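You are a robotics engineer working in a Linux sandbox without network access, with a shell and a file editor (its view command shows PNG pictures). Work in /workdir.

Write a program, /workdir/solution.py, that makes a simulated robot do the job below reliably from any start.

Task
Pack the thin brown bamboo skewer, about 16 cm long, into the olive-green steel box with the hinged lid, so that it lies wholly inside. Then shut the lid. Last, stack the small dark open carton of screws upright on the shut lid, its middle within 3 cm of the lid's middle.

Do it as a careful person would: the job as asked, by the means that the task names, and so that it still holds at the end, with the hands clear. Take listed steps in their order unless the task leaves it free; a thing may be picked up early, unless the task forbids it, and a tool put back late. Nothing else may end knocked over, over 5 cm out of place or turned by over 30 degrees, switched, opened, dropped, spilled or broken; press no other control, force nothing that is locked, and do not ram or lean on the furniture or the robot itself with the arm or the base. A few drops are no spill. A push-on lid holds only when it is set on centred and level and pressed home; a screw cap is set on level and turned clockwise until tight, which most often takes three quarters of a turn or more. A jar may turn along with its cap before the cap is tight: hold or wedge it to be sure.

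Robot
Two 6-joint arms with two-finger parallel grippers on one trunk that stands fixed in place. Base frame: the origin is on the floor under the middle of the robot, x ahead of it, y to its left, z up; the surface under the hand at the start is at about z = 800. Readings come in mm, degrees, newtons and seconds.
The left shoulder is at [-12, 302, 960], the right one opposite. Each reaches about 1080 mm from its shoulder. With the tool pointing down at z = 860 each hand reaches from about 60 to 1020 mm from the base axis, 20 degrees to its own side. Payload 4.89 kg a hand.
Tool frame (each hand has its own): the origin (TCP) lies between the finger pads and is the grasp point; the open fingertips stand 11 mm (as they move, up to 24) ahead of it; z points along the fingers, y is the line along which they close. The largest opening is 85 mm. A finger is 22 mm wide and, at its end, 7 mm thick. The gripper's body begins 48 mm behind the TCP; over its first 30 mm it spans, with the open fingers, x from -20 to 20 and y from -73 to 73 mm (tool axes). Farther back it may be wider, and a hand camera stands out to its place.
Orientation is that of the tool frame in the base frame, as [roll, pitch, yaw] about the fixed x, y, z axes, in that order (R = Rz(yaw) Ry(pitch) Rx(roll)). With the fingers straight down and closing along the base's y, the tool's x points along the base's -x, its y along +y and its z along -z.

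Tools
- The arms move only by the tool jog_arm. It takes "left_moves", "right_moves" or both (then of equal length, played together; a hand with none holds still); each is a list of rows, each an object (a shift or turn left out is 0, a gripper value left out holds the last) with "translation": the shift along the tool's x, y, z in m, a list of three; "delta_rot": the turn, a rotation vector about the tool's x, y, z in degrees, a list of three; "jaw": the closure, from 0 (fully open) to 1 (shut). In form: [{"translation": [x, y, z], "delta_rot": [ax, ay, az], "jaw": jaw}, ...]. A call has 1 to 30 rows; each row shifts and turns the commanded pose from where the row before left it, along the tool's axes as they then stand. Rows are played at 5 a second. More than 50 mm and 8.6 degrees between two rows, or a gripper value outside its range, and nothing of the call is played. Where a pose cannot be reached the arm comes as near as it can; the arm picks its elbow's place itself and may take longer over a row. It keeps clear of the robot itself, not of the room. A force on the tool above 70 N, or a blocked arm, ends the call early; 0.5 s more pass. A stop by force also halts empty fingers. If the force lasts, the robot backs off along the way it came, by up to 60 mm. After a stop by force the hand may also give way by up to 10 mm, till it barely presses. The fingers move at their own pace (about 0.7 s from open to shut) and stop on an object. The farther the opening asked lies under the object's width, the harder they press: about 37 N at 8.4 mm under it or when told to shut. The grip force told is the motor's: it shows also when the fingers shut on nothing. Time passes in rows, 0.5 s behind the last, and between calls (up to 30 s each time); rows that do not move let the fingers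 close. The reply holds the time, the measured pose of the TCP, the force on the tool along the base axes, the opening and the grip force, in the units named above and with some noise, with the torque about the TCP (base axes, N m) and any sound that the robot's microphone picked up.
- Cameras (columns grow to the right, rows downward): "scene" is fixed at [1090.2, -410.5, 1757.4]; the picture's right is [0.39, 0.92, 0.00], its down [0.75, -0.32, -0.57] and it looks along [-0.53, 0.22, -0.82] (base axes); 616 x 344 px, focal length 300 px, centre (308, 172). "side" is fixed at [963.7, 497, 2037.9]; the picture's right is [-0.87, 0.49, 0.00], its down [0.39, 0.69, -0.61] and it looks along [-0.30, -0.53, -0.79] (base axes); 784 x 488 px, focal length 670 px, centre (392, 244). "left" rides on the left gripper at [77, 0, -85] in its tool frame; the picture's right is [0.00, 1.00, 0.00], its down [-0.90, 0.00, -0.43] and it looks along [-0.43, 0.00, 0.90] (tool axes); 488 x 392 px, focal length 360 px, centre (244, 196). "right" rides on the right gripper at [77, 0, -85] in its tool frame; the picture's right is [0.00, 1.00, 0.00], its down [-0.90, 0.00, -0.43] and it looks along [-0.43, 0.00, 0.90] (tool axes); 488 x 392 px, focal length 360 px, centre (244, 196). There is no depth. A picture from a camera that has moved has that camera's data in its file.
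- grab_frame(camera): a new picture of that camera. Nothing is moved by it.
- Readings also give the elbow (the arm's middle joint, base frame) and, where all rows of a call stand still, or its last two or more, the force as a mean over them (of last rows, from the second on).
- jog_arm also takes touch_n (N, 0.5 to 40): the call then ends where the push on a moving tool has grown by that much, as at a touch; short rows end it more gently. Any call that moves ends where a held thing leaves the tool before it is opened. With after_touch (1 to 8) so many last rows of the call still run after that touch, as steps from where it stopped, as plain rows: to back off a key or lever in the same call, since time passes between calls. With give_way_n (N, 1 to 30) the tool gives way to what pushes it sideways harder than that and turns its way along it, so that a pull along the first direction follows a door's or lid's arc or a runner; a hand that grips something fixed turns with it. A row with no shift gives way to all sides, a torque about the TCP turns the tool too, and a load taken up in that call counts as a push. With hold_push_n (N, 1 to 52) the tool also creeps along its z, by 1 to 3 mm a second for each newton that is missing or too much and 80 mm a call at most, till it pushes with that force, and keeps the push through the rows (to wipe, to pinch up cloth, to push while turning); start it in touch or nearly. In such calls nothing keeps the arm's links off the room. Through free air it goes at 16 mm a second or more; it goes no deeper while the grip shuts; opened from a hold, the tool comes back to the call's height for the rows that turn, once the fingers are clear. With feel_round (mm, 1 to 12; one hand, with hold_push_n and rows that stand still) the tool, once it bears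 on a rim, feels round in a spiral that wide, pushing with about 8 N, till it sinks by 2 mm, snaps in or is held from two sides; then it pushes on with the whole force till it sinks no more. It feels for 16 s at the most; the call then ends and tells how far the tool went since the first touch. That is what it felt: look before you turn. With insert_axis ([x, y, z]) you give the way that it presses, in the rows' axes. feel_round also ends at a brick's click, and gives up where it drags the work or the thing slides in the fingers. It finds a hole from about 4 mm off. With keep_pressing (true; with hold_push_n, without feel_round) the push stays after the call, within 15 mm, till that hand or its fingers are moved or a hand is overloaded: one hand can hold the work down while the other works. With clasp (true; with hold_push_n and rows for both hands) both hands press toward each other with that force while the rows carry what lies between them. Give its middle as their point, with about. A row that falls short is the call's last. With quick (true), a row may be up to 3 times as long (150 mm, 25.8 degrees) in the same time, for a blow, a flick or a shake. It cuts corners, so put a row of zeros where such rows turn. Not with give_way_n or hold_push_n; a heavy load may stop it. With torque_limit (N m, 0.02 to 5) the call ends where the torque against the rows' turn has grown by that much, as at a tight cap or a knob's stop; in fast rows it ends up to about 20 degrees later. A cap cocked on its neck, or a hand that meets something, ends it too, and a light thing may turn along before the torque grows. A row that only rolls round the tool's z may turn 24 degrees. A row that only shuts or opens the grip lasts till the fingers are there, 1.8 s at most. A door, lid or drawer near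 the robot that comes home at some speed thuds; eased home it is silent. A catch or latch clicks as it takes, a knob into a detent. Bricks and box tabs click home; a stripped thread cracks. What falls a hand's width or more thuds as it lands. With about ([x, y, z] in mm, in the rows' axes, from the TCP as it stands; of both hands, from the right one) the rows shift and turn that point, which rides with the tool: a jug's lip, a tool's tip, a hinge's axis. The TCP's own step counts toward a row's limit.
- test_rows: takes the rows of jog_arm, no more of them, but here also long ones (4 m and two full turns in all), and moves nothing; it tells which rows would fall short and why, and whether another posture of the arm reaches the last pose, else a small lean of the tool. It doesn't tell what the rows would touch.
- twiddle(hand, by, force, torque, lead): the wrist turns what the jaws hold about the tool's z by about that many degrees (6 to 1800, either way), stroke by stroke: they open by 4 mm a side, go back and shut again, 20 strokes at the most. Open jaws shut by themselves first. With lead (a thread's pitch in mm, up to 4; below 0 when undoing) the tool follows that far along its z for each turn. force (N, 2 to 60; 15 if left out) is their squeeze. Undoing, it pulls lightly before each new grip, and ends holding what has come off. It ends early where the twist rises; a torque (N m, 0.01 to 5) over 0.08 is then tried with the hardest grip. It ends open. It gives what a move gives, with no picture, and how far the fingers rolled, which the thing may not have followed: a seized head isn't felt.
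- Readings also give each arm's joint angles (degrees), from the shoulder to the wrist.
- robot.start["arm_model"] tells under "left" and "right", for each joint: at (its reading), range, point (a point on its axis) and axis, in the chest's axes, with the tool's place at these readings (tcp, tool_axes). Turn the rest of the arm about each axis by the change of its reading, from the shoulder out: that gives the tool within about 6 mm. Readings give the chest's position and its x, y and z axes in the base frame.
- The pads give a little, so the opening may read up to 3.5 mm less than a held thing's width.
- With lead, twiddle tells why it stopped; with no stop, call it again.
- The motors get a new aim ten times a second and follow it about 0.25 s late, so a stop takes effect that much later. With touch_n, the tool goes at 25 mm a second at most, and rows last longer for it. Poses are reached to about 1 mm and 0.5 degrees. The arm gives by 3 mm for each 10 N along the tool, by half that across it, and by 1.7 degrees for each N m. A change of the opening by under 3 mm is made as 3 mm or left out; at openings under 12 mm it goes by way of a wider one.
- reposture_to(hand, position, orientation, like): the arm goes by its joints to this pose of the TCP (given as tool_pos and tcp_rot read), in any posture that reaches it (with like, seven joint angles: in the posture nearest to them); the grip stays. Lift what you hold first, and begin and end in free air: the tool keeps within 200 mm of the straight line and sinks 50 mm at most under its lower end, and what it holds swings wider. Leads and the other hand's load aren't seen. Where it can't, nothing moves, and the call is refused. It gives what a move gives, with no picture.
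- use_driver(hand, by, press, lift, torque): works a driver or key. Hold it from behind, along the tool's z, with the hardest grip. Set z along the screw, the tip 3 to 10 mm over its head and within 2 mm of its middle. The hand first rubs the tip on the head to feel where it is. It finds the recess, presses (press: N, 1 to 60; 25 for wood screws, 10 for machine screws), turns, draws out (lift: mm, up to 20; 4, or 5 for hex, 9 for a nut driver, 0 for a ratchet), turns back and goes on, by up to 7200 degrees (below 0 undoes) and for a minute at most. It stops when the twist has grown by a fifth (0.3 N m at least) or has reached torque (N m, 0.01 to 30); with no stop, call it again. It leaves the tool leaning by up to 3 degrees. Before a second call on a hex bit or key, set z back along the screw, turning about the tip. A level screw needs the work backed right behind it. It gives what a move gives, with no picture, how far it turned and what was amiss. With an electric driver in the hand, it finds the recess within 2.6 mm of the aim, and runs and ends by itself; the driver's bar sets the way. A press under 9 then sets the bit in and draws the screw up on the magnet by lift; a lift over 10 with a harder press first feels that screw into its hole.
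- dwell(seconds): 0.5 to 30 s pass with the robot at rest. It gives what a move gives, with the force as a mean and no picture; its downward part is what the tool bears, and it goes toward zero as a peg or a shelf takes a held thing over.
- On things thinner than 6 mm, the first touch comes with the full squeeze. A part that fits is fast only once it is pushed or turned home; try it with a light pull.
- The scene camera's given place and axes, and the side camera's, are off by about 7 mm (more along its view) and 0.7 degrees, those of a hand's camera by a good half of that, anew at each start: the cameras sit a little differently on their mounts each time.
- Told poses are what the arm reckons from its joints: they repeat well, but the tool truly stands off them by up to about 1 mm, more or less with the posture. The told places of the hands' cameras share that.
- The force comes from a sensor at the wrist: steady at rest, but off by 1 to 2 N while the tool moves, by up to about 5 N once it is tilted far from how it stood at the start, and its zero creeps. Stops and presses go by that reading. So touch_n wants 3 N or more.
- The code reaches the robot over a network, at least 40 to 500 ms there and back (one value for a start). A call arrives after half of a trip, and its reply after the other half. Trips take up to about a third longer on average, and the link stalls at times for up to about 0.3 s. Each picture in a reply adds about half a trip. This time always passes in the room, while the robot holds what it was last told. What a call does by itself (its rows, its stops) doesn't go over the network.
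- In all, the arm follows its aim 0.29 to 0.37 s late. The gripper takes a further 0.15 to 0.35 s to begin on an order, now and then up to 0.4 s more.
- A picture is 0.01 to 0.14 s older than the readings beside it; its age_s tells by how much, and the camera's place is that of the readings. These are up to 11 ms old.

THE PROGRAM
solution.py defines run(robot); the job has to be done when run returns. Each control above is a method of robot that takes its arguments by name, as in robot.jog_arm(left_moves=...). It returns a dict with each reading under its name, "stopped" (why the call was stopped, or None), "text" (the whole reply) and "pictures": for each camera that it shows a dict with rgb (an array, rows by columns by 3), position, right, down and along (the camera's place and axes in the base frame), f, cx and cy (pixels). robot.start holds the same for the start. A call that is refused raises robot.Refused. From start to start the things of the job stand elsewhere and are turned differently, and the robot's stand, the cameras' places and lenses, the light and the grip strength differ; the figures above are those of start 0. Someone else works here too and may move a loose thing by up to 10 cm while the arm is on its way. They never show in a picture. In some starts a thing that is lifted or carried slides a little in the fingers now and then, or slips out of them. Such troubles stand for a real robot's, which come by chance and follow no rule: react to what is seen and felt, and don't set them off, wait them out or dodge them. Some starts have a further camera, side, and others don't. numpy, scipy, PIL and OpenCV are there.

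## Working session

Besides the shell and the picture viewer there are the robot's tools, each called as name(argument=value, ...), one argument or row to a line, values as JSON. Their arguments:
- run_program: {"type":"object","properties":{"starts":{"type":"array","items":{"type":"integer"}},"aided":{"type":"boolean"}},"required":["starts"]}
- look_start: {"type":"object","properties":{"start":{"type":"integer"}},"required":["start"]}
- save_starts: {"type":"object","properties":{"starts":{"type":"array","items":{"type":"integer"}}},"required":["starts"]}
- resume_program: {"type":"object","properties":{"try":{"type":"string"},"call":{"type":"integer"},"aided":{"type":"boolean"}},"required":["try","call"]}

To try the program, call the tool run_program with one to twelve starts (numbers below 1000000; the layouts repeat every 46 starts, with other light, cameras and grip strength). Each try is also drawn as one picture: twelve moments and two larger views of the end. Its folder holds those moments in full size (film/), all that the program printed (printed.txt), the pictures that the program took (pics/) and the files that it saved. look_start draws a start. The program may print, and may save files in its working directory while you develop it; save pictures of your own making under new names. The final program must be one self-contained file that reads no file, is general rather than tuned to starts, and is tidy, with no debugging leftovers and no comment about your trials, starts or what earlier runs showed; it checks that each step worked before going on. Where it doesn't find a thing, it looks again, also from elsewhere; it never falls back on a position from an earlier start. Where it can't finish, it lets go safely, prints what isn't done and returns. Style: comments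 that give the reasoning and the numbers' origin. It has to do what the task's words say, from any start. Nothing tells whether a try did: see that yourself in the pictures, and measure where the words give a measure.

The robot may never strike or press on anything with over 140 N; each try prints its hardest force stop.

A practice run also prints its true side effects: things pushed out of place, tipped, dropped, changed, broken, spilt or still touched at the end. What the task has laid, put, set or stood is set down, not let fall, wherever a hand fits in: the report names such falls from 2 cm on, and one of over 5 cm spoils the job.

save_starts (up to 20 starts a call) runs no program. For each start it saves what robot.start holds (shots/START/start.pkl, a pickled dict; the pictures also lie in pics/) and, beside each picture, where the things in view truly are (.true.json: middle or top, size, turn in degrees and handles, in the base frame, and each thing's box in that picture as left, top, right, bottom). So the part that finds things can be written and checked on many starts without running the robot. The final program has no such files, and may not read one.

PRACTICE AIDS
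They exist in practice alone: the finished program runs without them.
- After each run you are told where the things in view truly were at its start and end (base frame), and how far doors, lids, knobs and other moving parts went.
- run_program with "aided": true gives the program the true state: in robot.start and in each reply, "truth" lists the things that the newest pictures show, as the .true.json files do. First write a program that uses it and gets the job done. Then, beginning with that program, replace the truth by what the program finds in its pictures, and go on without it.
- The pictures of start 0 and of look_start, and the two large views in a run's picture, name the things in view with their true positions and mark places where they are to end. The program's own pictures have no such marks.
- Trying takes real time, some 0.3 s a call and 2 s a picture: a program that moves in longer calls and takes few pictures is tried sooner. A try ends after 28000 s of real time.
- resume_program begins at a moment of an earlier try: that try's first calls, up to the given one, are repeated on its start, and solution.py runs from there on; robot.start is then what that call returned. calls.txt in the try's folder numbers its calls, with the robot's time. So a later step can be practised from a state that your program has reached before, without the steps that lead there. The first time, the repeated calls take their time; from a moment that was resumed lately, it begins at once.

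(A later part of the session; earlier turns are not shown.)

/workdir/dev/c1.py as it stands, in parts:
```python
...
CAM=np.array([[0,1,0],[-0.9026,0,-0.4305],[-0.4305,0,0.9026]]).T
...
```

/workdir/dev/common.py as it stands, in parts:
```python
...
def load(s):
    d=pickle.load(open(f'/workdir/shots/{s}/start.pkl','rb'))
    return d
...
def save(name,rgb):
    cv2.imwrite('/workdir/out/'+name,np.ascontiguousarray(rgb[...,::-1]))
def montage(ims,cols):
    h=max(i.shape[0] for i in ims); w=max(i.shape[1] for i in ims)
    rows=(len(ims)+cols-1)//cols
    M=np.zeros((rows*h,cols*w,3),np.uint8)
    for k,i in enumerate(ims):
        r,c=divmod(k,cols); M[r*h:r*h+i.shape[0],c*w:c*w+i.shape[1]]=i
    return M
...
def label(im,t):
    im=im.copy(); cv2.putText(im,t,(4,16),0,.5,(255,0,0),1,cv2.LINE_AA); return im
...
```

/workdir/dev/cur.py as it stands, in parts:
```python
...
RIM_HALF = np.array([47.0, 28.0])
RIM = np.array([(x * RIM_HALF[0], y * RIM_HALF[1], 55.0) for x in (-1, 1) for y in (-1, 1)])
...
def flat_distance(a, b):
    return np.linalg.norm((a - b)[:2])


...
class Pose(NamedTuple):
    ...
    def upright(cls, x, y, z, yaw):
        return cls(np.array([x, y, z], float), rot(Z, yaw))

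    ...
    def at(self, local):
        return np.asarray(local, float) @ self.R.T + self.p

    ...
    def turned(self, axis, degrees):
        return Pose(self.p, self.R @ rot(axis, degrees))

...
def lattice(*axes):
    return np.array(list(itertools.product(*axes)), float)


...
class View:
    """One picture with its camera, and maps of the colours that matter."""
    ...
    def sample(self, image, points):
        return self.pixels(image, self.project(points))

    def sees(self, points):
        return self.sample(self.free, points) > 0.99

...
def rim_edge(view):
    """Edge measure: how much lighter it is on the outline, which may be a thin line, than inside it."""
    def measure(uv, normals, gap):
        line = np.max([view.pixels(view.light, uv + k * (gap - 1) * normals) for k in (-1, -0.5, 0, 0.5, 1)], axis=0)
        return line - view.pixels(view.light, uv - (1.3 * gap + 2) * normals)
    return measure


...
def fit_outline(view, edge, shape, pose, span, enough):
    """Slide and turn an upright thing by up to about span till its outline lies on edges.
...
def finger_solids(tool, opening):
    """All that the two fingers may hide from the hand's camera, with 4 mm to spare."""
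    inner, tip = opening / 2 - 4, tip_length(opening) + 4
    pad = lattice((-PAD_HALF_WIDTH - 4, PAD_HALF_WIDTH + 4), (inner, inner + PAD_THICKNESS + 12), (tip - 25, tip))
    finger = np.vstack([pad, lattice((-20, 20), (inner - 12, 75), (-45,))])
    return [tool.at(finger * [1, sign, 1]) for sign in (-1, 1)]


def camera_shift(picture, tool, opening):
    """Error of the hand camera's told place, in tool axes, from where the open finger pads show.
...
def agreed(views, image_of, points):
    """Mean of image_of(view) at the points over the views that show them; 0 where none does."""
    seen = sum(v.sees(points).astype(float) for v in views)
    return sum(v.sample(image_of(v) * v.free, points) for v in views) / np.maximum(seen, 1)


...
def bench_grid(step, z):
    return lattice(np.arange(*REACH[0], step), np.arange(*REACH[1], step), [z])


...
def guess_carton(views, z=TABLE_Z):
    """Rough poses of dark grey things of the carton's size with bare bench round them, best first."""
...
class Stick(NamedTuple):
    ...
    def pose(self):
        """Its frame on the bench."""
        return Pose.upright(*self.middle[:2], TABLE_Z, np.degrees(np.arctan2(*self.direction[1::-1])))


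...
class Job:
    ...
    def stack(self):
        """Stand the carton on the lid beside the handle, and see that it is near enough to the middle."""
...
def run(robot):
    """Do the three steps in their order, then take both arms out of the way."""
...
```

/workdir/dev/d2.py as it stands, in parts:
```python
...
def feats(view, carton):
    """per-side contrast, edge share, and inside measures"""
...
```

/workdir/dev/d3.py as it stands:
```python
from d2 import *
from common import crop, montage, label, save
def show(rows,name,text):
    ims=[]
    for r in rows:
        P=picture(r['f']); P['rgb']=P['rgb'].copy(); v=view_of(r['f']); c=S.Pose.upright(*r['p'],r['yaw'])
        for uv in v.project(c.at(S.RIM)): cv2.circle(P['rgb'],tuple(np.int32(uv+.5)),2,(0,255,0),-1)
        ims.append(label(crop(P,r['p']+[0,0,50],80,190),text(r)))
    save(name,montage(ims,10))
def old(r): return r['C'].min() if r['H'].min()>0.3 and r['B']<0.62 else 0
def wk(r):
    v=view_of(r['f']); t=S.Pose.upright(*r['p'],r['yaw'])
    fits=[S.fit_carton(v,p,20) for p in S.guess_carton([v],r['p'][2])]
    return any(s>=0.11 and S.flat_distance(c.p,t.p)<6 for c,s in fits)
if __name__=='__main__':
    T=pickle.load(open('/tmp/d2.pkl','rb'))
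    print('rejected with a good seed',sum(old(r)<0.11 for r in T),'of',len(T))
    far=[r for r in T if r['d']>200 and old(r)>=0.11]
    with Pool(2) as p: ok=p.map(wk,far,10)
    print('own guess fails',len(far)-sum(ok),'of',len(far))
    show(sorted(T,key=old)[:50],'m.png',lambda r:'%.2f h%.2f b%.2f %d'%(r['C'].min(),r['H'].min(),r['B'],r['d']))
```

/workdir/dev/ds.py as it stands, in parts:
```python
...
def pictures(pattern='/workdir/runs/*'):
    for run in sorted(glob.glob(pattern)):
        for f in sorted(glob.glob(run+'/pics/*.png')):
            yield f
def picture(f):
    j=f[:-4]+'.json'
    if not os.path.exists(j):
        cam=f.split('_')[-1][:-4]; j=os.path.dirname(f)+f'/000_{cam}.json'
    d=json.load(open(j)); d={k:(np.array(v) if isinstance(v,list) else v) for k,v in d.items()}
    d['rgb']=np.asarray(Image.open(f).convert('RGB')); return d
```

View /workdir/out/m.png

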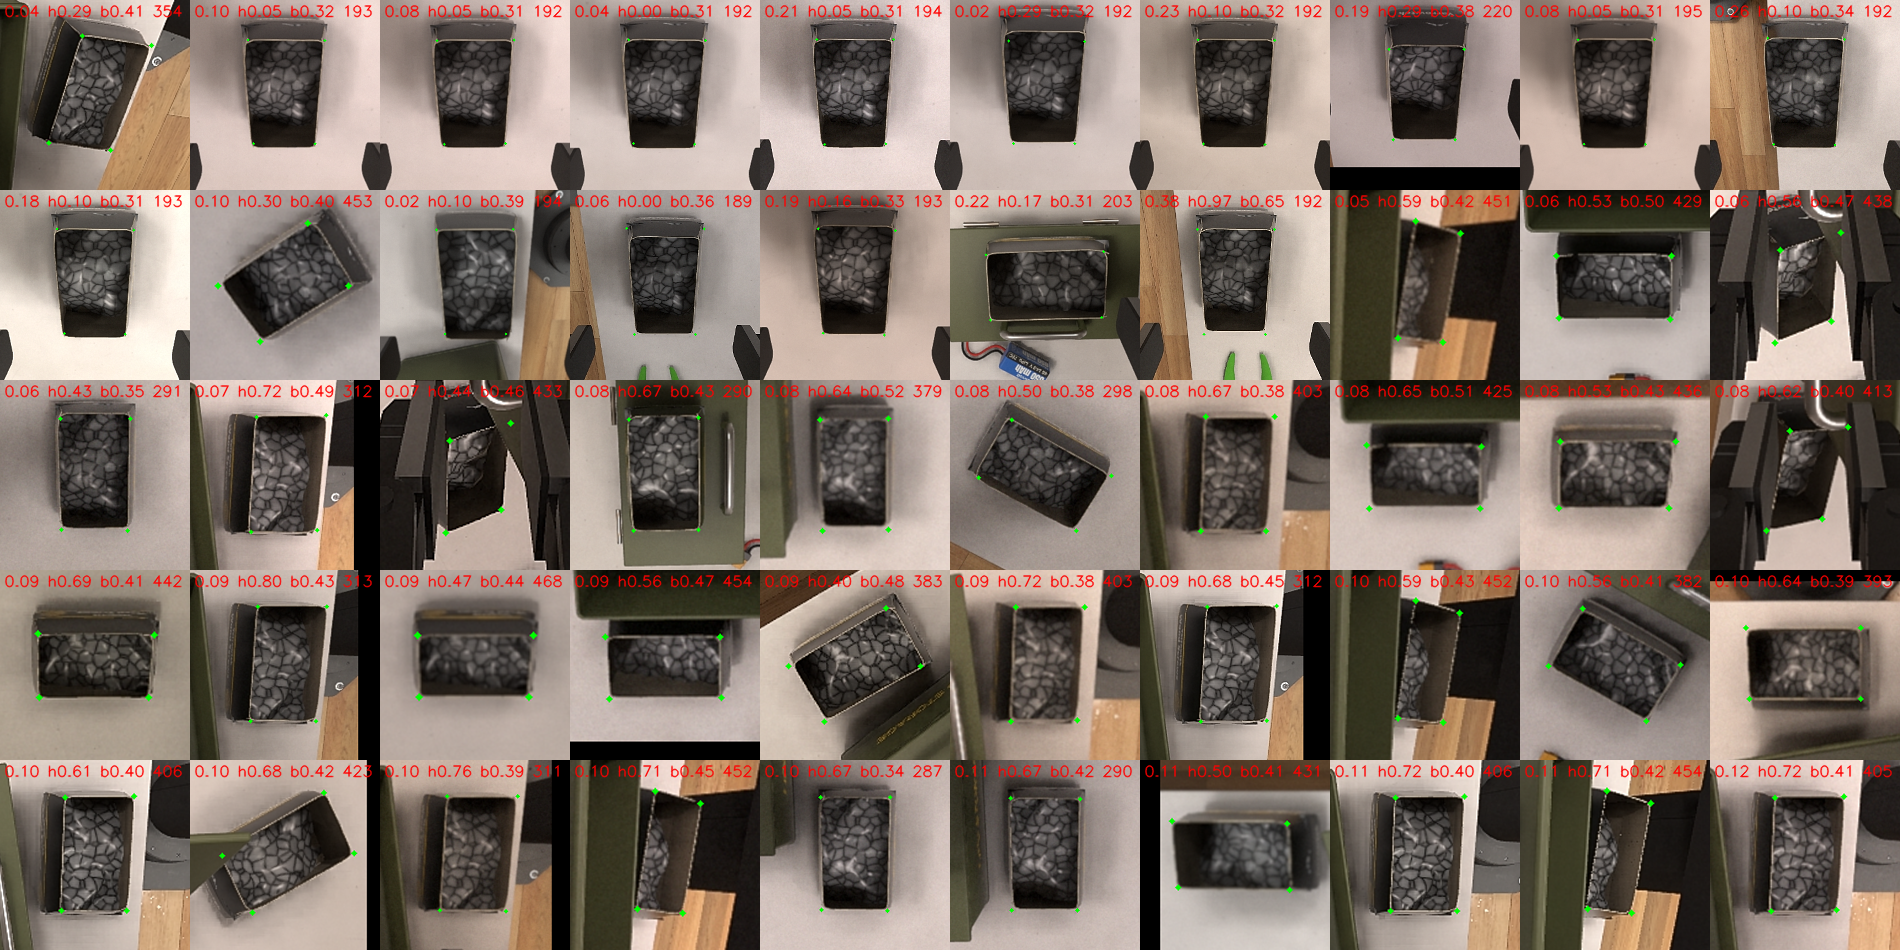

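```bash
cd /workdir/dev && cat > d4.py <<'E'
# Candidates (true and false) with rectified patches, using the camera correction of the program.
from d2 import *
def tool_of(p):
    R=np.column_stack([p[k] for k in ('right','down','along')])@CAM.T
    return S.Pose(p['position']-R@S.CAMERA_AT,R)
def shifts_of(run):
    out={}
    for side in ('left','right'):
        sh,w=[np.zeros(3)],[0.01]
        for f in [f for f in pictures(run) if f.endswith(side+'.png')]:
            p=picture(f); s,sup=S.camera_shift(p,tool_of(p),85.)
            if sup>0.6: sh.append(s); w.append(sup**10)
            out[f]=(np.average(sh,axis=0,weights=w),sup)
    return out
if __name__=='__main__':
    runs=[r for pat in ('01[5-9]*','02*','03*','04*') for r in sorted(glob.glob('/workdir/runs/'+pat))]
    with Pool(2) as p: D=p.map(shifts_of,runs,1)
    pickle.dump({k:v for d in D for k,v in d.items()},open('/tmp/shifts.pkl','wb'))
E
time OMP_NUM_THREADS=1 OPENBLAS_NUM_THREADS=1 python3 d4.py
```

```text
real	1m4.334s
user	1m45.923s
sys	0m20.825s
```

```bash
cd /workdir/dev && cat > d5.py <<'E'
from d4 import *
SH=pickle.load(open('/tmp/shifts.pkl','rb'))
def cview(f):
    p=picture(f); t=tool_of(p)
    return S.View(p,t.R@SH[f][0],S.finger_solids(t,85))
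T=pickle.load(open('/tmp/d2.pkl','rb'))
def record(v,f,c,label):
    F=feats(v,c)
    if not F: return None
    grid=np.stack(np.broadcast_arrays(np.arange(-60,60.1,.5)[:,None],np.arange(-40,40.1,.5),55.),-1)
    pts=c.at(grid)
    return dict(F,f=f,p=c.p,yaw=c.yaw,d=np.linalg.norm(c.p+[0,0,40]-v.camera.p),label=label,
                light=np.float16(v.sample(v.light,pts)),free=v.sees(pts),grey=np.uint8(255*v.sample(v.grey,pts)))
def per_run5(run):
    mine=[r for r in T if r['f'].startswith(run+'/')]; out=[]; rng=np.random.default_rng(0)
    for r in mine:
        if SH[r['f']][1]<0.6 and r['d']>400: continue
        v=cview(r['f'])
        seed=S.Pose.upright(*(r['p']+np.r_[rng.normal(0,4,2),0]),r['yaw']+rng.normal(0,3))
        out.append(record(v,r['f'],fit(v,seed,20 if r['d']>240 else 12),1))
    if int(run.split('/')[-1][:3])<36 or not mine: return [o for o in out if o]
    for f in [f for f in pictures(run) if f in SH and SH[f][1]>0.6]:
        v=cview(f)
        if v.camera.p[2]<1000 or v.camera.R[2,2]>-0.5: continue
        seeds=S.guess_carton([v])
        grid=S.bench_grid(25,800.)
        core=S.agreed([v],lambda v:v.dark*v.grey,grid[:,None]+S.lattice((-20,0,20),(-20,0,20),(45,))).mean(1)
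        pts=grid[(core>0.6)&(np.linalg.norm(grid-v.camera.p,axis=1)<520)]
        seeds=[p.turned(S.Z,y) for p in seeds for y in (0,45,90,135)]
        for p in pts[rng.permutation(len(pts))[:5]]: seeds+=[S.Pose.upright(*p,y) for y in range(0,180,45)]
        done=[]
        for p in seeds:
            c=fit(v,p)
            if any(np.linalg.norm(c.p-o.p)<3 and abs(np.sin(np.radians(c.yaw-o.yaw)))<.05 for o in done): continue
            done.append(c); F=feats(v,c)
            if not F or F['C'].min()<0.03 or F['B']>0.75: continue
            same=[r for r in mine if S.flat_distance(r['p'],c.p)<14 and r['p'][2]==800 and abs(np.sin(np.radians(c.yaw-r['yaw'])))<.2]
            if same: continue
            near=any(S.flat_distance(r['p'],c.p)<110 for r in mine)
            out.append(record(v,f,c,-1 if near else 0))
    return [o for o in out if o]
if __name__=='__main__':
    runs=[r for pat in ('01[5-9]*','02*','03*','04*') for r in sorted(glob.glob('/workdir/runs/'+pat))]
    with Pool(2) as p: D=sum(p.map(per_run5,runs,1),[])
    pickle.dump(D,open('/tmp/d5.pkl','wb')); print([sum(r['label']==k for r in D) for k in (1,0,-1)])
E
time OMP_NUM_THREADS=1 OPENBLAS_NUM_THREADS=1 python3 d5.py
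```

```text
[623, 334, 987]
real	3m58.784s
user	7m46.068s
sys	0m3.872s
```

```bash
cd /workdir/dev && cat > d6.py <<'E'
from d3 import *
D=pickle.load(open('/tmp/d5.pkl','rb'))
P=[r for r in D if r['label']==1]; N0=[r for r in D if r['label']==0]; N1=[r for r in D if r['label']==-1]
def sheet(rows,name,text):
    ims=[]
    for r in rows:
        im=np.uint8(np.clip(r['light'].astype(np.float32),0,1)**.8*255).T
        im=np.dstack([im]*3); im[~r['free'].T]=(60,0,0); im=cv2.resize(im,(193,129))
        ims.append(label(im,text(r)))
    save(name,montage(ims,10))
if __name__=='__main__':
    for lo,hi in ((0,240),(240,330),(330,500)):
        r=[x for x in P if lo<x['d']<=hi]; print(lo,hi,len(r),'rejected',sum(old(x)<0.11 for x in r),'gate',sum(x['H'].min()<=.3 for x in r))
    print('accepted false',sum(old(x)>=0.11 for x in N0),sum(old(x)>=0.11 for x in N1))
    t=lambda r:'%.2f h%.2f b%.2f %d'%(r['C'].min(),r['H'].min(),r['B'],r['d'])
    sheet(sorted(N0,key=lambda r:-old(r))[:40]+sorted(N1,key=lambda r:-old(r))[:40]+sorted([r for r in P if r['d']<330],key=old)[:20],'m.png',t)
E
python3 d6.py
```

```text
0 240 169 rejected 0 gate 0
240 330 394 rejected 4 gate 0
330 500 60 rejected 14 gate 0
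accepted false 13 27
```

View /workdir/out/m.png

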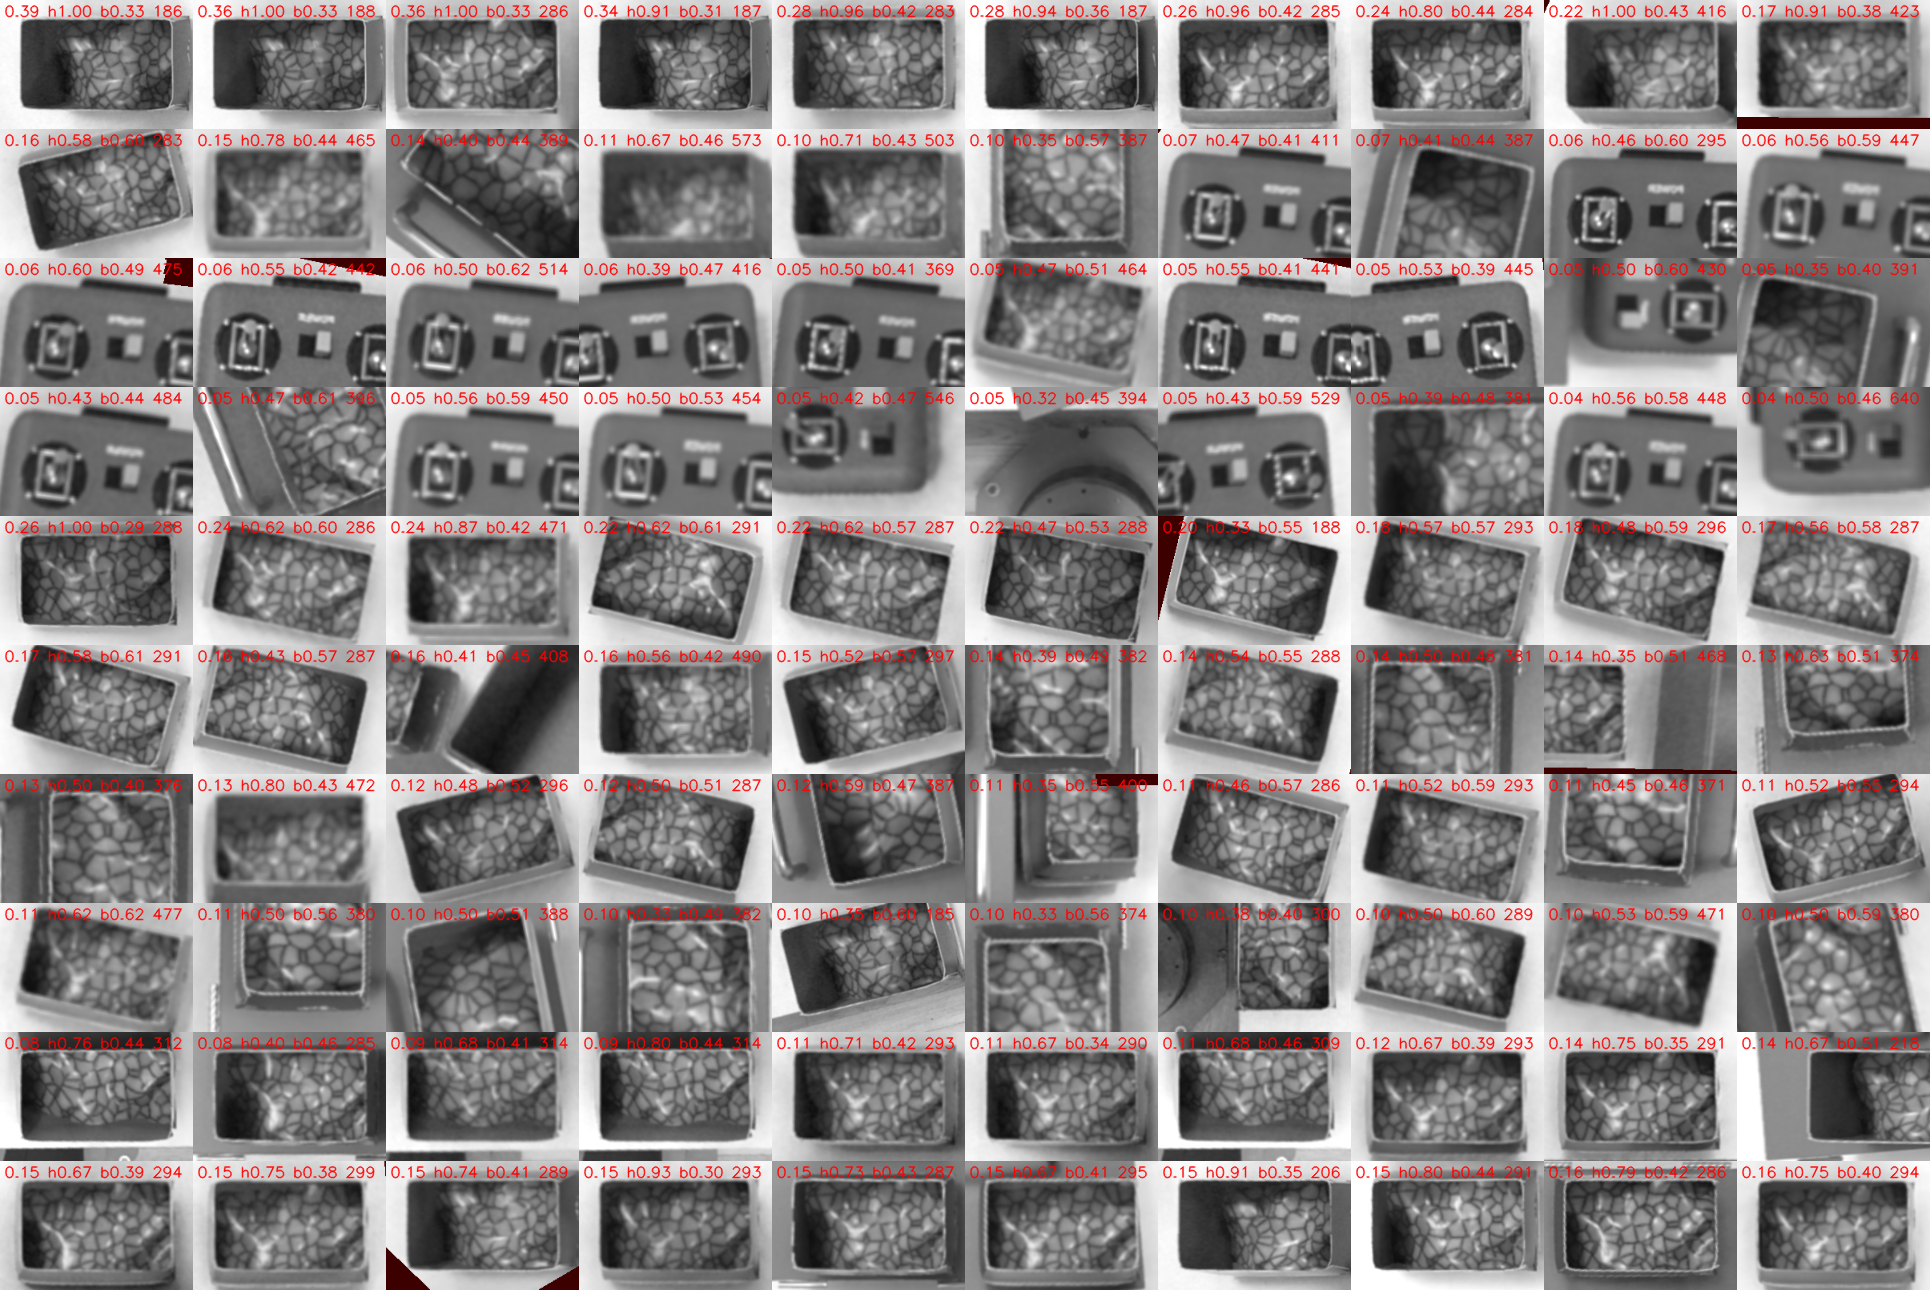

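```bash
cd /workdir/dev && cat > d7.py <<'E'
from d6 import *
from scipy.ndimage import maximum_filter1d
def sides(r):
    L=r['light'].astype(np.float32); out=[]
    for q in range(4):
        A=np.rot90(L,-q) if q%2==0 else np.rot90(L,-q)
        F=np.rot90(r['free'],-q)
        o,l=np.roll(S.RIM_HALF,q); ci,cj=(np.array(A.shape)-1)//2
        rows=np.int32(ci+2*(o+np.arange(-8,3.1,.5))); cols=np.int32(cj+2*np.linspace(-.85,.85,30)*l)
        seen=F[np.ix_(rows,cols)].all(0); out.append(A[np.ix_(rows,cols)][:,seen])
    return out
across=np.arange(-8,3.1,.5)
def straight(r):
    """share of each side that has a step at the side's own best row"""
    res=[]
    for s in sides(r):
        if s.shape[1]<8: res.append(0); continue
        step=maximum_filter1d(s,3,axis=0)[6:]-s[:-6]      # 3 mm wide
        res.append((step[across[6:]>=-2.5]>0.07).mean(1).max())
    return np.array(res)
for r in D: r['T']=straight(r)
PP=[r for r in P if r['d']<330]
for name,fn in (('Hmean',lambda r:r['H'].mean()),('Hmin',lambda r:r['H'].min()),('Tmean',lambda r:r['T'].mean()),('Tmin',lambda r:r['T'].min()),('Cmin',lambda r:r['C'].min()),
                ('C2',lambda r:np.sort(r['C'])[1])):
    print(name,'true',np.sort([fn(r) for r in PP])[[0,1,2,3,5,10,28,280]].round(2),'far',np.sort([fn(r) for r in P if r['d']>=330])[[0,1,2,5,30]].round(2),
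       'false',np.sort([fn(r) for r in N0+N1 if r['B']<.62])[::-1][[0,10,14,16,18,20,25,30,40,60]].round(2))
t=lambda r:'H%.2f T%.2f %.2f c%.2f'%(r['H'].mean(),r['T'].mean(),r['T'].min(),r['C'].min())
N=[r for r in N0+N1 if r['B']<.62]
sheet(sorted(N,key=lambda r:-r['H'].mean())[:60]+sorted(N,key=lambda r:-r['T'].mean())[:40]+sorted(PP,key=lambda r:r['H'].mean())[:10],'m.png',t)
E
python3 d7.py
```

```text
Hmean true [0.77 0.79 0.86 0.86 0.88 0.89 0.91 0.98] far [0.83 0.83 0.83 0.84 0.92] false [1.   0.97 0.9  0.87 0.85 0.82 0.81 0.8  0.78 0.76]
Hmin true [0.4  0.64 0.64 0.65 0.67 0.67 0.73 0.93] far [0.33 0.47 0.53 0.56 0.75] false [1.   0.87 0.71 0.63 0.62 0.62 0.6  0.59 0.56 0.52]
Tmean true [0.75 0.85 0.88 0.88 0.89 0.91 0.94 1.  ] far [0.83 0.85 0.88 0.89 0.96] false [1.   0.98 0.95 0.87 0.87 0.83 0.82 0.81 0.79 0.77]
Tmin true [0.5  0.63 0.67 0.67 0.7  0.73 0.8  1.  ] far [0.53 0.6  0.6  0.63 0.83] false [1.   0.93 0.8  0.67 0.53 0.53 0.53 0.5  0.5  0.47]
Cmin true [0.08 0.08 0.09 0.09 0.11 0.15 0.17 0.27] far [0.05 0.06 0.07 0.09 0.16] false [0.39 0.24 0.22 0.18 0.17 0.17 0.15 0.14 0.12 0.1 ]
C2 true [0.2  0.2  0.2  0.2  0.2  0.22 0.23 0.37] far [0.13 0.14 0.18 0.2  0.3 ] false [0.5  0.36 0.34 0.34 0.33 0.32 0.3  0.29 0.28 0.23]
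```

View /workdir/out/m.png

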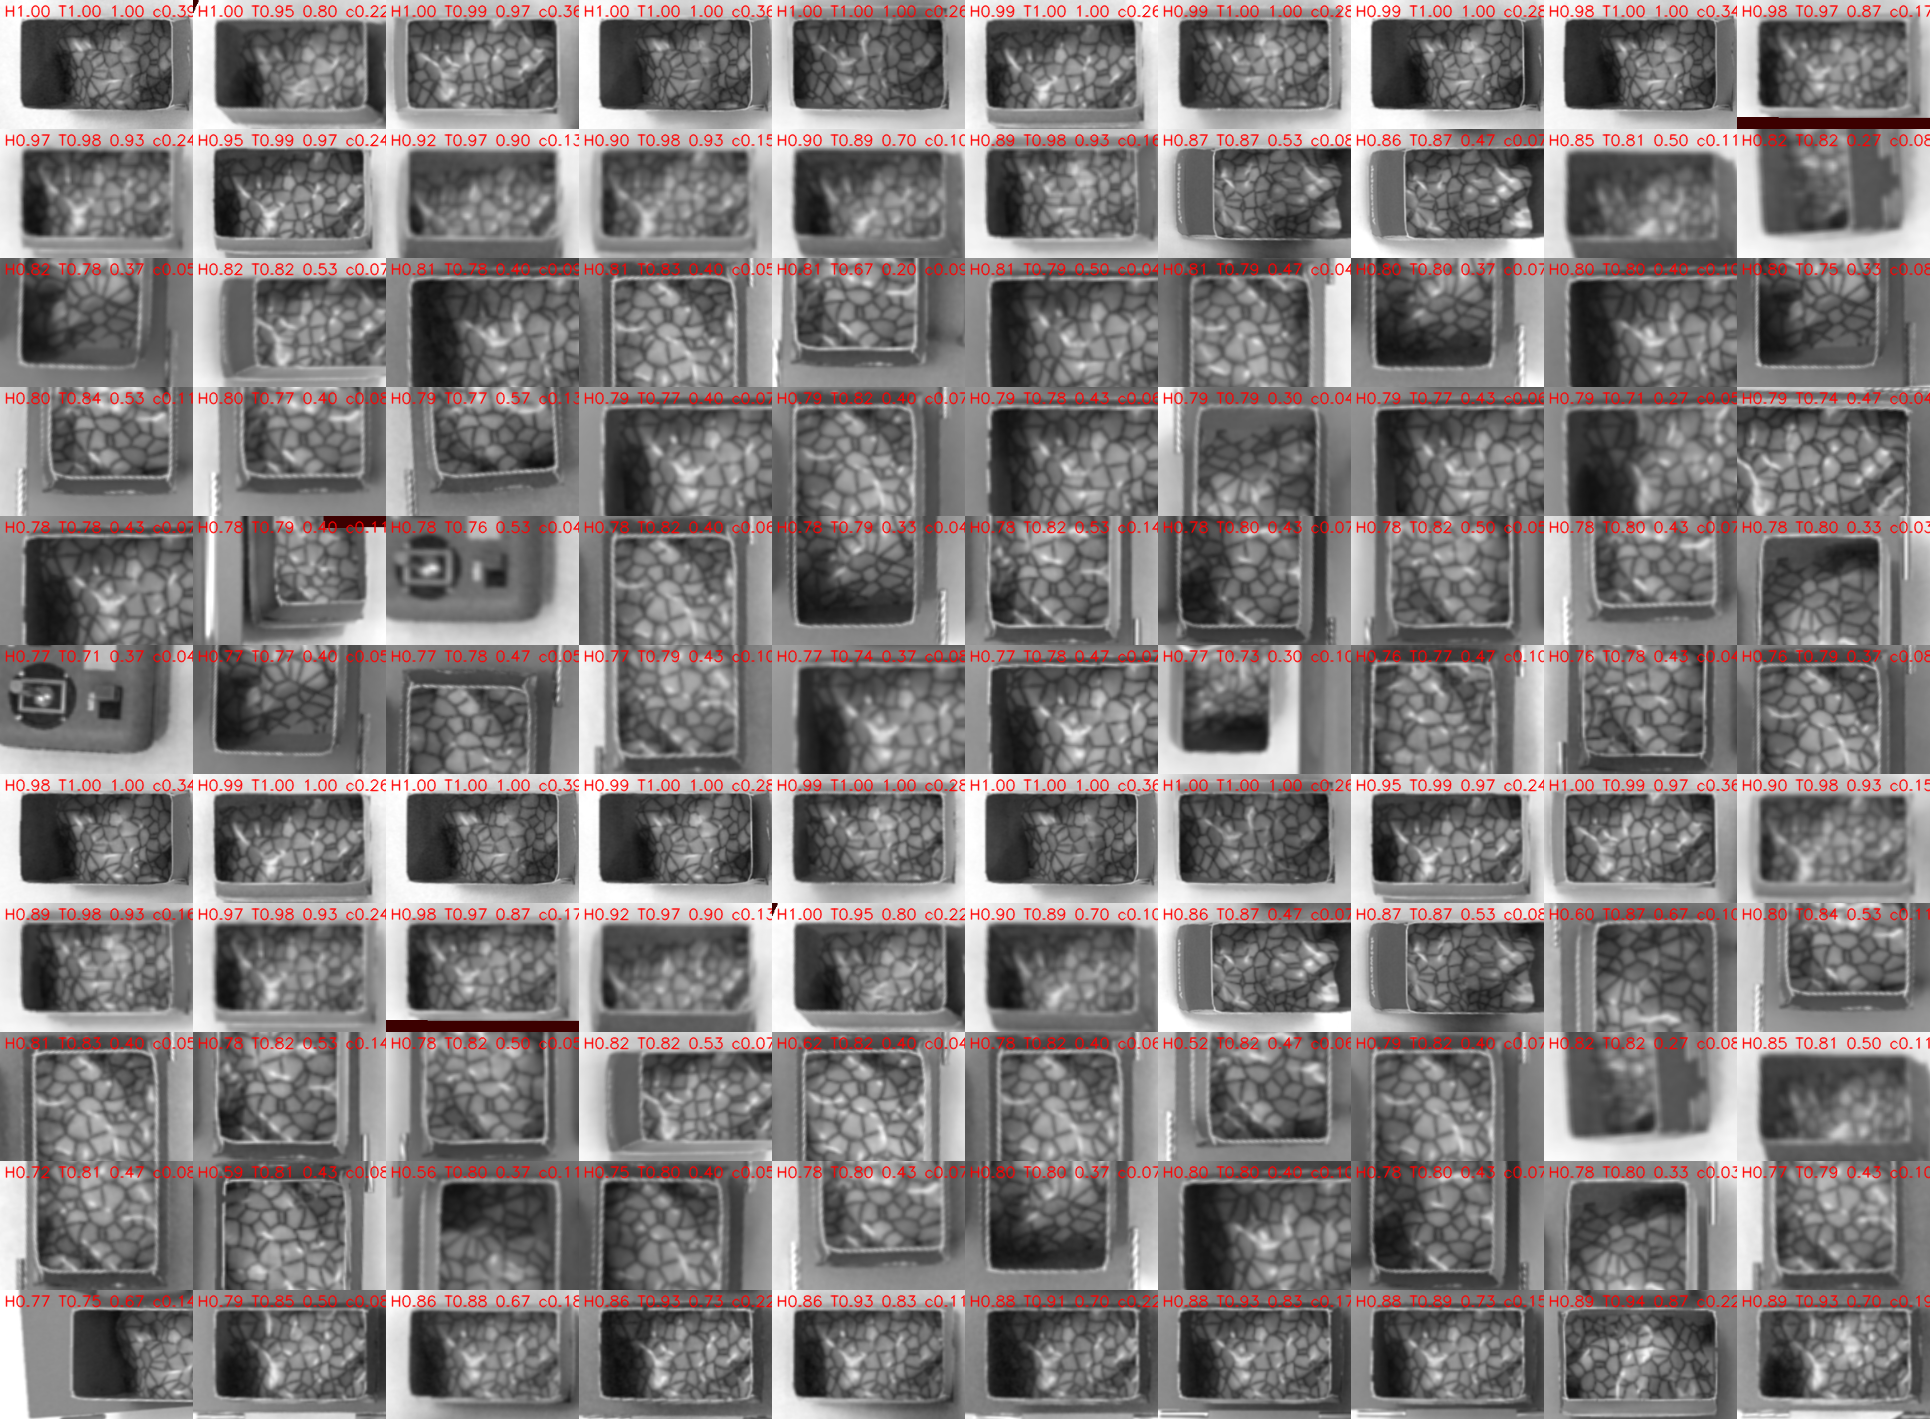

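```bash
cd /workdir/dev && cat > d8.py <<'E'
from d5 import *
import time
D=pickle.load(open('/tmp/d5.pkl','rb'))
P=[r for r in D if r['label']==1 and 240<r['d']<330]
def fit2(view, carton, span):
    carton, found, _ = S.fit_outline(view, S.rim_edge(view), lambda pose: [pose.at(S.RIM)], carton, span, 0.35)
    F=feats(view,carton)
    if not F or F['C'].min()<0.075 or F['B']>=0.62: return carton,0.0
    return carton,np.mean(found>0.08)
def w(r):
    v=cview(r['f']); t=S.Pose.upright(*r['p'],r['yaw']); out=[]
    g=S.guess_carton([v])+[p for p in S.guess_carton([v],891.) if r['p'][2]>800 and S.flat_distance(p.p,t.p)<110]
    for yaws,span in (((0,),20),((0,90),32),((0,60,120),32),((0,45,90,135),20),((0,45,90,135),32),((0,60,120),40)):
        t0=time.time()
        fits=[fit2(v,p.turned(S.Z,y),span) for p in g for y in yaws] or [(t,0)]
        c,s=max(fits,key=lambda x:x[1])
        right=np.linalg.norm(c.p-t.p)<4 and abs(np.sin(np.radians(c.yaw-t.yaw)))<.07
        out.append((s,right,time.time()-t0))
    return out
if __name__=='__main__':
    with Pool(2) as p: R=np.array(p.map(w,P,5))
    pickle.dump(R,open('/tmp/d8.pkl','wb'))
    for k in range(R.shape[1]):
        s,ok,t=R[:,k].T; print(k,'found',((s>=.83)&(ok>0)).sum(),'wrong',((s>=.83)&(ok==0)).sum(),'missed',(s<.83).sum(),'t',t.mean().round(2), np.sort(s[ok==0])[::-1][:5].round(2), np.sort(s[ok>0])[:5].round(2))
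E
time OMP_NUM_THREADS=1 OPENBLAS_NUM_THREADS=1 python3 d8.py
```

```text
0 found 345 wrong 0 missed 49 t 0.05 [0.8  0.78 0.78 0.78 0.76] [0.88 0.88 0.88 0.89 0.89]
1 found 348 wrong 0 missed 46 t 0.09 [0.81 0.79 0.78 0.76 0.76] [0.81 0.88 0.88 0.88 0.88]
2 found 347 wrong 0 missed 47 t 0.13 [0.81 0.79 0.78 0.76 0.74] [0.77 0.81 0.88 0.88 0.88]
3 found 383 wrong 0 missed 11 t 0.17 [0.82 0.76 0.74 0.64 0.  ] [0.86 0.87 0.88 0.88 0.88]
4 found 367 wrong 0 missed 27 t 0.17 [0.83 0.81 0.79 0.78 0.76] [0.81 0.88 0.88 0.88 0.88]
5 found 330 wrong 0 missed 64 t 0.13 [0.79 0.79 0.78 0.78 0.76] [0.86 0.88 0.88 0.88 0.88]
real	2m43.784s
user	5m17.911s
sys	0m5.416s
```

```bash
cd /workdir/dev && cat > d9.py <<'E'
from d8 import *
def seek_rim(view, centre, clip=0.15, mode=0):
    ticks = np.arange(-200.0, 201.0)
    plane = centre + np.stack(np.broadcast_arrays(ticks[:, None], ticks, S.RIM[0, 2]), -1)
    # beyond the picture and behind the fingers it counts as neither light nor dark
    top = view.sample(view.light, plane)
    best, found = -1, None
    for yaw in range(0, 180, 3):
        light = cv2.warpAffine(top, cv2.getRotationMatrix2D((200, 200), -yaw, 1), top.shape)
        line = cv2.dilate(light, np.ones((3, 3)))
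        sides = []
        for axis, sign in ((0,1),(0,-1),(1,1),(1,-1)):
            inner = np.roll(light, 4 * sign, axis)
            step = np.clip(line - inner, 0, clip) * (inner < 0.62)
            size = [1, 1]; size[axis] = int(1.8 * S.RIM_HALF[1 - axis]) | 1
            sides.append(np.roll(cv2.blur(step, size), -sign * int(S.RIM_HALF[axis]), axis))
        score = (np.min(sides, 0) if mode==0 else np.mean(sides,0) if mode==1 else np.prod(sides,0))[60:-60, 60:-60]
        if score.max() > best:
            i, j = np.unravel_index(score.argmax(), score.shape)
            best, found = score.max(), S.Pose.upright(*centre, yaw) @ S.Pose.upright(i - 140, j - 140, 0, 0)
    return found
def w(r):
    v=cview(r['f']); t=S.Pose.upright(*r['p'],r['yaw']); out=[]
    rng=np.random.default_rng(int(r['d']*1000)); off=np.r_[rng.uniform(-60,60,2),0]
    for clip,mode in ((.15,0),(.15,1),(.25,1),(.25,2)):
        t0=time.time()
        c,s=fit2(v,seek_rim(v,t.p+off,clip,mode),8)
        right=np.linalg.norm(c.p-t.p)<4 and abs(np.sin(np.radians(c.yaw-t.yaw)))<.07
        out.append((s,right,time.time()-t0))
    return out
if __name__=='__main__':
    cv2.setNumThreads(1)
    with Pool(2) as p: R=np.array(p.map(w,P,5))
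    pickle.dump(R,open('/tmp/d9.pkl','wb'))
    for k in range(R.shape[1]):
        s,ok,t=R[:,k].T; print(k,'found',((s>=.83)&(ok>0)).sum(),'wrong',((s>=.83)&(ok==0)).sum(),'missed',(s<.83).sum(),'t',t.mean().round(2), np.sort(s[ok==0])[::-1][:5].round(2), np.sort(s[ok>0])[:5].round(2))
E
time OMP_NUM_THREADS=1 OPENBLAS_NUM_THREADS=1 python3 d9.py
```

```text
0 found 392 wrong 0 missed 2 t 0.17 [] [0.   0.   0.86 0.87 0.88]
1 found 392 wrong 0 missed 2 t 0.17 [] [0.   0.81 0.87 0.88 0.88]
2 found 392 wrong 0 missed 2 t 0.17 [] [0.   0.81 0.86 0.87 0.88]
3 found 392 wrong 0 missed 2 t 0.16 [] [0.   0.   0.87 0.88 0.88]
real	2m15.909s
user	4m22.821s
sys	0m4.972s
```

```bash
cd /workdir/dev && cat ed.py build.py mkcur.py; grep -n "guess_carton\|fit_carton\|RIM_CONTRAST\|rim_edge" parts/*.py devtail.py; cp -r parts parts_v2
```

```text
def sub(part,*pairs):
    import glob
    p=glob.glob('/workdir/dev/parts/%s*'%part)[0]; s=open(p).read()
    for a,b in zip(pairs[::2],pairs[1::2]):
        assert s.count(a)==1,(s.count(a),a)
        s=s.replace(a,b)
    open(p,'w').write(s)
def between(part,a,b,new):
    import glob
    p=glob.glob('/workdir/dev/parts/%s*'%part)[0]; s=open(p).read()
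    assert s.count(a)==1,(s.count(a),a)
    i=s.index(a); j=s.index(b,i+1)
    open(p,'w').write(s[:i]+new+s[j:])
import glob,sys,re
src=''.join(open(f).read() for f in sorted(glob.glob('/workdir/dev/parts/*.py')))
if len(sys.argv)>1 and sys.argv[1]=='final':
    src=''.join(l for l in src.splitlines(True) if not re.match(r'\s*trace\(',l))
else:
    src+=open('/workdir/dev/devtail.py').read()
open('/workdir/solution.py','w').write(src)
import glob
src=''.join(open(f).read() for f in sorted(glob.glob('/workdir/dev/parts/*.py')))
open('/workdir/dev/cur.py','w').write(src+'\ndef trace(*a): pass\n')
parts/00_head.py:38:RIM_CONTRAST = 0.11        # of the bench's light: about 0.27 for the rim, under 0.1 for a dark gadget's face
parts/10_see.py:97:def rim_edge(view):
parts/10_see.py:258:def guess_carton(views, z=TABLE_Z):
parts/10_see.py:276:def fit_carton(view, carton, span):
parts/10_see.py:278:    carton, found, local = fit_outline(view, rim_edge(view), lambda pose: [pose.at(RIM)], carton, span, 0.35)
parts/40_job.py:243:                on_lid = [pose for pose in guess_carton([view], TABLE_Z + LID_TOP) if self.over_box(pose.p)]
parts/40_job.py:244:                fits = [fit_carton(view, pose, 20) for pose in [rough] + guess_carton([view]) + on_lid]
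parts/40_job.py:247:                if rim < RIM_CONTRAST:
parts/40_job.py:256:        self.last_seen["carton"] = self.search("carton", self.last_seen.get("carton"), guess_carton, sight)
parts/40_job.py:387:        carton, rim = fit_carton(hand.look(), expected, 12)
parts/40_job.py:389:        if rim < RIM_CONTRAST:
```

```bash
cd /workdir/dev && sed -n 236,260p parts/40_job.py; sed -n 380,398p parts/40_job.py; sed -n 256,302p parts/10_see.py
```

```text
    def find_carton(self):
        """The carton's pose, on the bench or on the lid, from a near view of its rim."""
        def sight(rough):
            for _ in range(2):
                view = self.look_at(rough.p + 40 * Z, 290)
                if not view:
                    return None
                on_lid = [pose for pose in guess_carton([view], TABLE_Z + LID_TOP) if self.over_box(pose.p)]
                fits = [fit_carton(view, pose, 20) for pose in [rough] + guess_carton([view]) + on_lid]
                carton, rim = max(fits, key=lambda fit: fit[1])
                trace('carton', carton, rim)
                if rim < RIM_CONTRAST:
                    return None
                if flat_distance(carton.p, rough.p) < 70:
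                    if self.over_box(carton.p):
                        self.refit_box(view)        # seen in one picture, the two share the camera's error
                    return carton
                rough = carton
            return None

        self.last_seen["carton"] = self.search("carton", self.last_seen.get("carton"), guess_carton, sight)
        return self.last_seen["carton"]

    def over_box(self, points, margin=0.0):
        return np.all(np.abs(self.box.local(points)[..., :2]) < BOX_HALF[:2] - margin)
        if not hand.bear_down(22, 2.0):
            raise Setback("the fingers didn't reach the bench")

    def close_on_carton(self, hand, take, held, above):
        """Bring the open fingers down on both sides of the carton."""
        hand.line(take.toward(above, 0.7))
        expected = take @ held
        carton, rim = fit_carton(hand.look(), expected, 12)
        trace('last', carton, rim)
        if rim < RIM_CONTRAST:
            raise Setback("the carton is no longer where it was seen")
        slant, take = 0.35 * (above.p - take.p), carton @ held.inverse
        hand.line(take.shifted(slant), step=10)
        if (hand.probe(take.shifted(35 * Z)) or hand.probe(take)) and hand.pose.p[2] > take.p[2] + 6:
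            raise Setback("a finger met something beside the carton")

    def put(self, hand, cargo, held, goals, fixtures):
        """Set the held thing down at one of goals(), which follow the box if that is moved."""
        sure = not self.over_box(goals()[0].p)


def guess_carton(views, z=TABLE_Z):
    """Rough poses of dark grey things of the carton's size with bare bench round them, best first."""
    inside = lattice((-42, -14, 14, 42), (-22, 0, 22), (10, 40))
    around = np.vstack([lattice((-45, -15, 15, 45), (-50, 50), (0,)), lattice((-70, 70), (-25, 0, 25), (0,))])
    grid = bench_grid(8, z)
    core = agreed(views, lambda v: v.dark * v.grey, grid[:, None] + lattice((-12, 12), (-12, 12), (10, 40)))
    seeds = grid[core.mean(1) > 0.55]

    def score_at(places, yaw):
        turned = rot(Z, yaw).T
        full = agreed(views, lambda v: v.dark * v.grey, places[:, None] + inside @ turned).mean(1)
        # The thing itself hides the bench behind it, so one view that shows it bare is enough.
        bare = np.max([v.sample(1 - v.dark * v.grey, places[:, None] + around @ turned) for v in views], axis=0)
        return full * bare.mean(1) ** 2

    return best_places(score_at, seeds, np.arange(0, 180, 15), (70, 180), 0.3)


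def fit_carton(view, carton, span):
    """The carton's pose from its pale rim round the dark inside, and the contrast of the rim's faintest side."""
    carton, found, local = fit_outline(view, rim_edge(view), lambda pose: [pose.at(RIM)], carton, span, 0.35)
    across, contrasts, border = np.arange(-8, 3.1, 0.5), [], []
    for quarter in range(4):
        turn, (out, length) = rot(Z, 90 * quarter), np.roll(RIM_HALF, quarter)
        strip = lattice(out + across, np.linspace(-0.85, 0.85, 30) * length, [RIM[0, 2]])
        strip = carton.at(strip @ turn.T).reshape(len(across), -1, 3)
        seen, sharp = view.sees(strip).all(0), found[local @ turn[:, 0] > out - 0.1] > 0.08
        if seen.mean() < 0.5 or sharp.sum() <= 0.3 * len(sharp):
            return carton, 0.0
        light = view.sample(view.light, strip[:, seen])
        # Each side of the rim is one straight line, so it outlasts a median along it; chance edges don't.
        profile = np.median(light, axis=1)
        contrasts.append(profile[across >= -3].max() - profile[across <= -4].mean())
        border.extend(light[(across >= -5) & (across <= -3)].ravel())
    # Just inside the rim it is dark all round, under half the bench's light. Ragged dark things have
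    # edges everywhere too, but the bench shows through them.
    return carton, min(contrasts) if np.percentile(border, 90) < 0.62 else 0.0


class Stick(NamedTuple):
    """A straight brown stretch: its two ends, and for each whether it was seen to end there."""
    ends: np.ndarray
    closed: tuple

    @property
```

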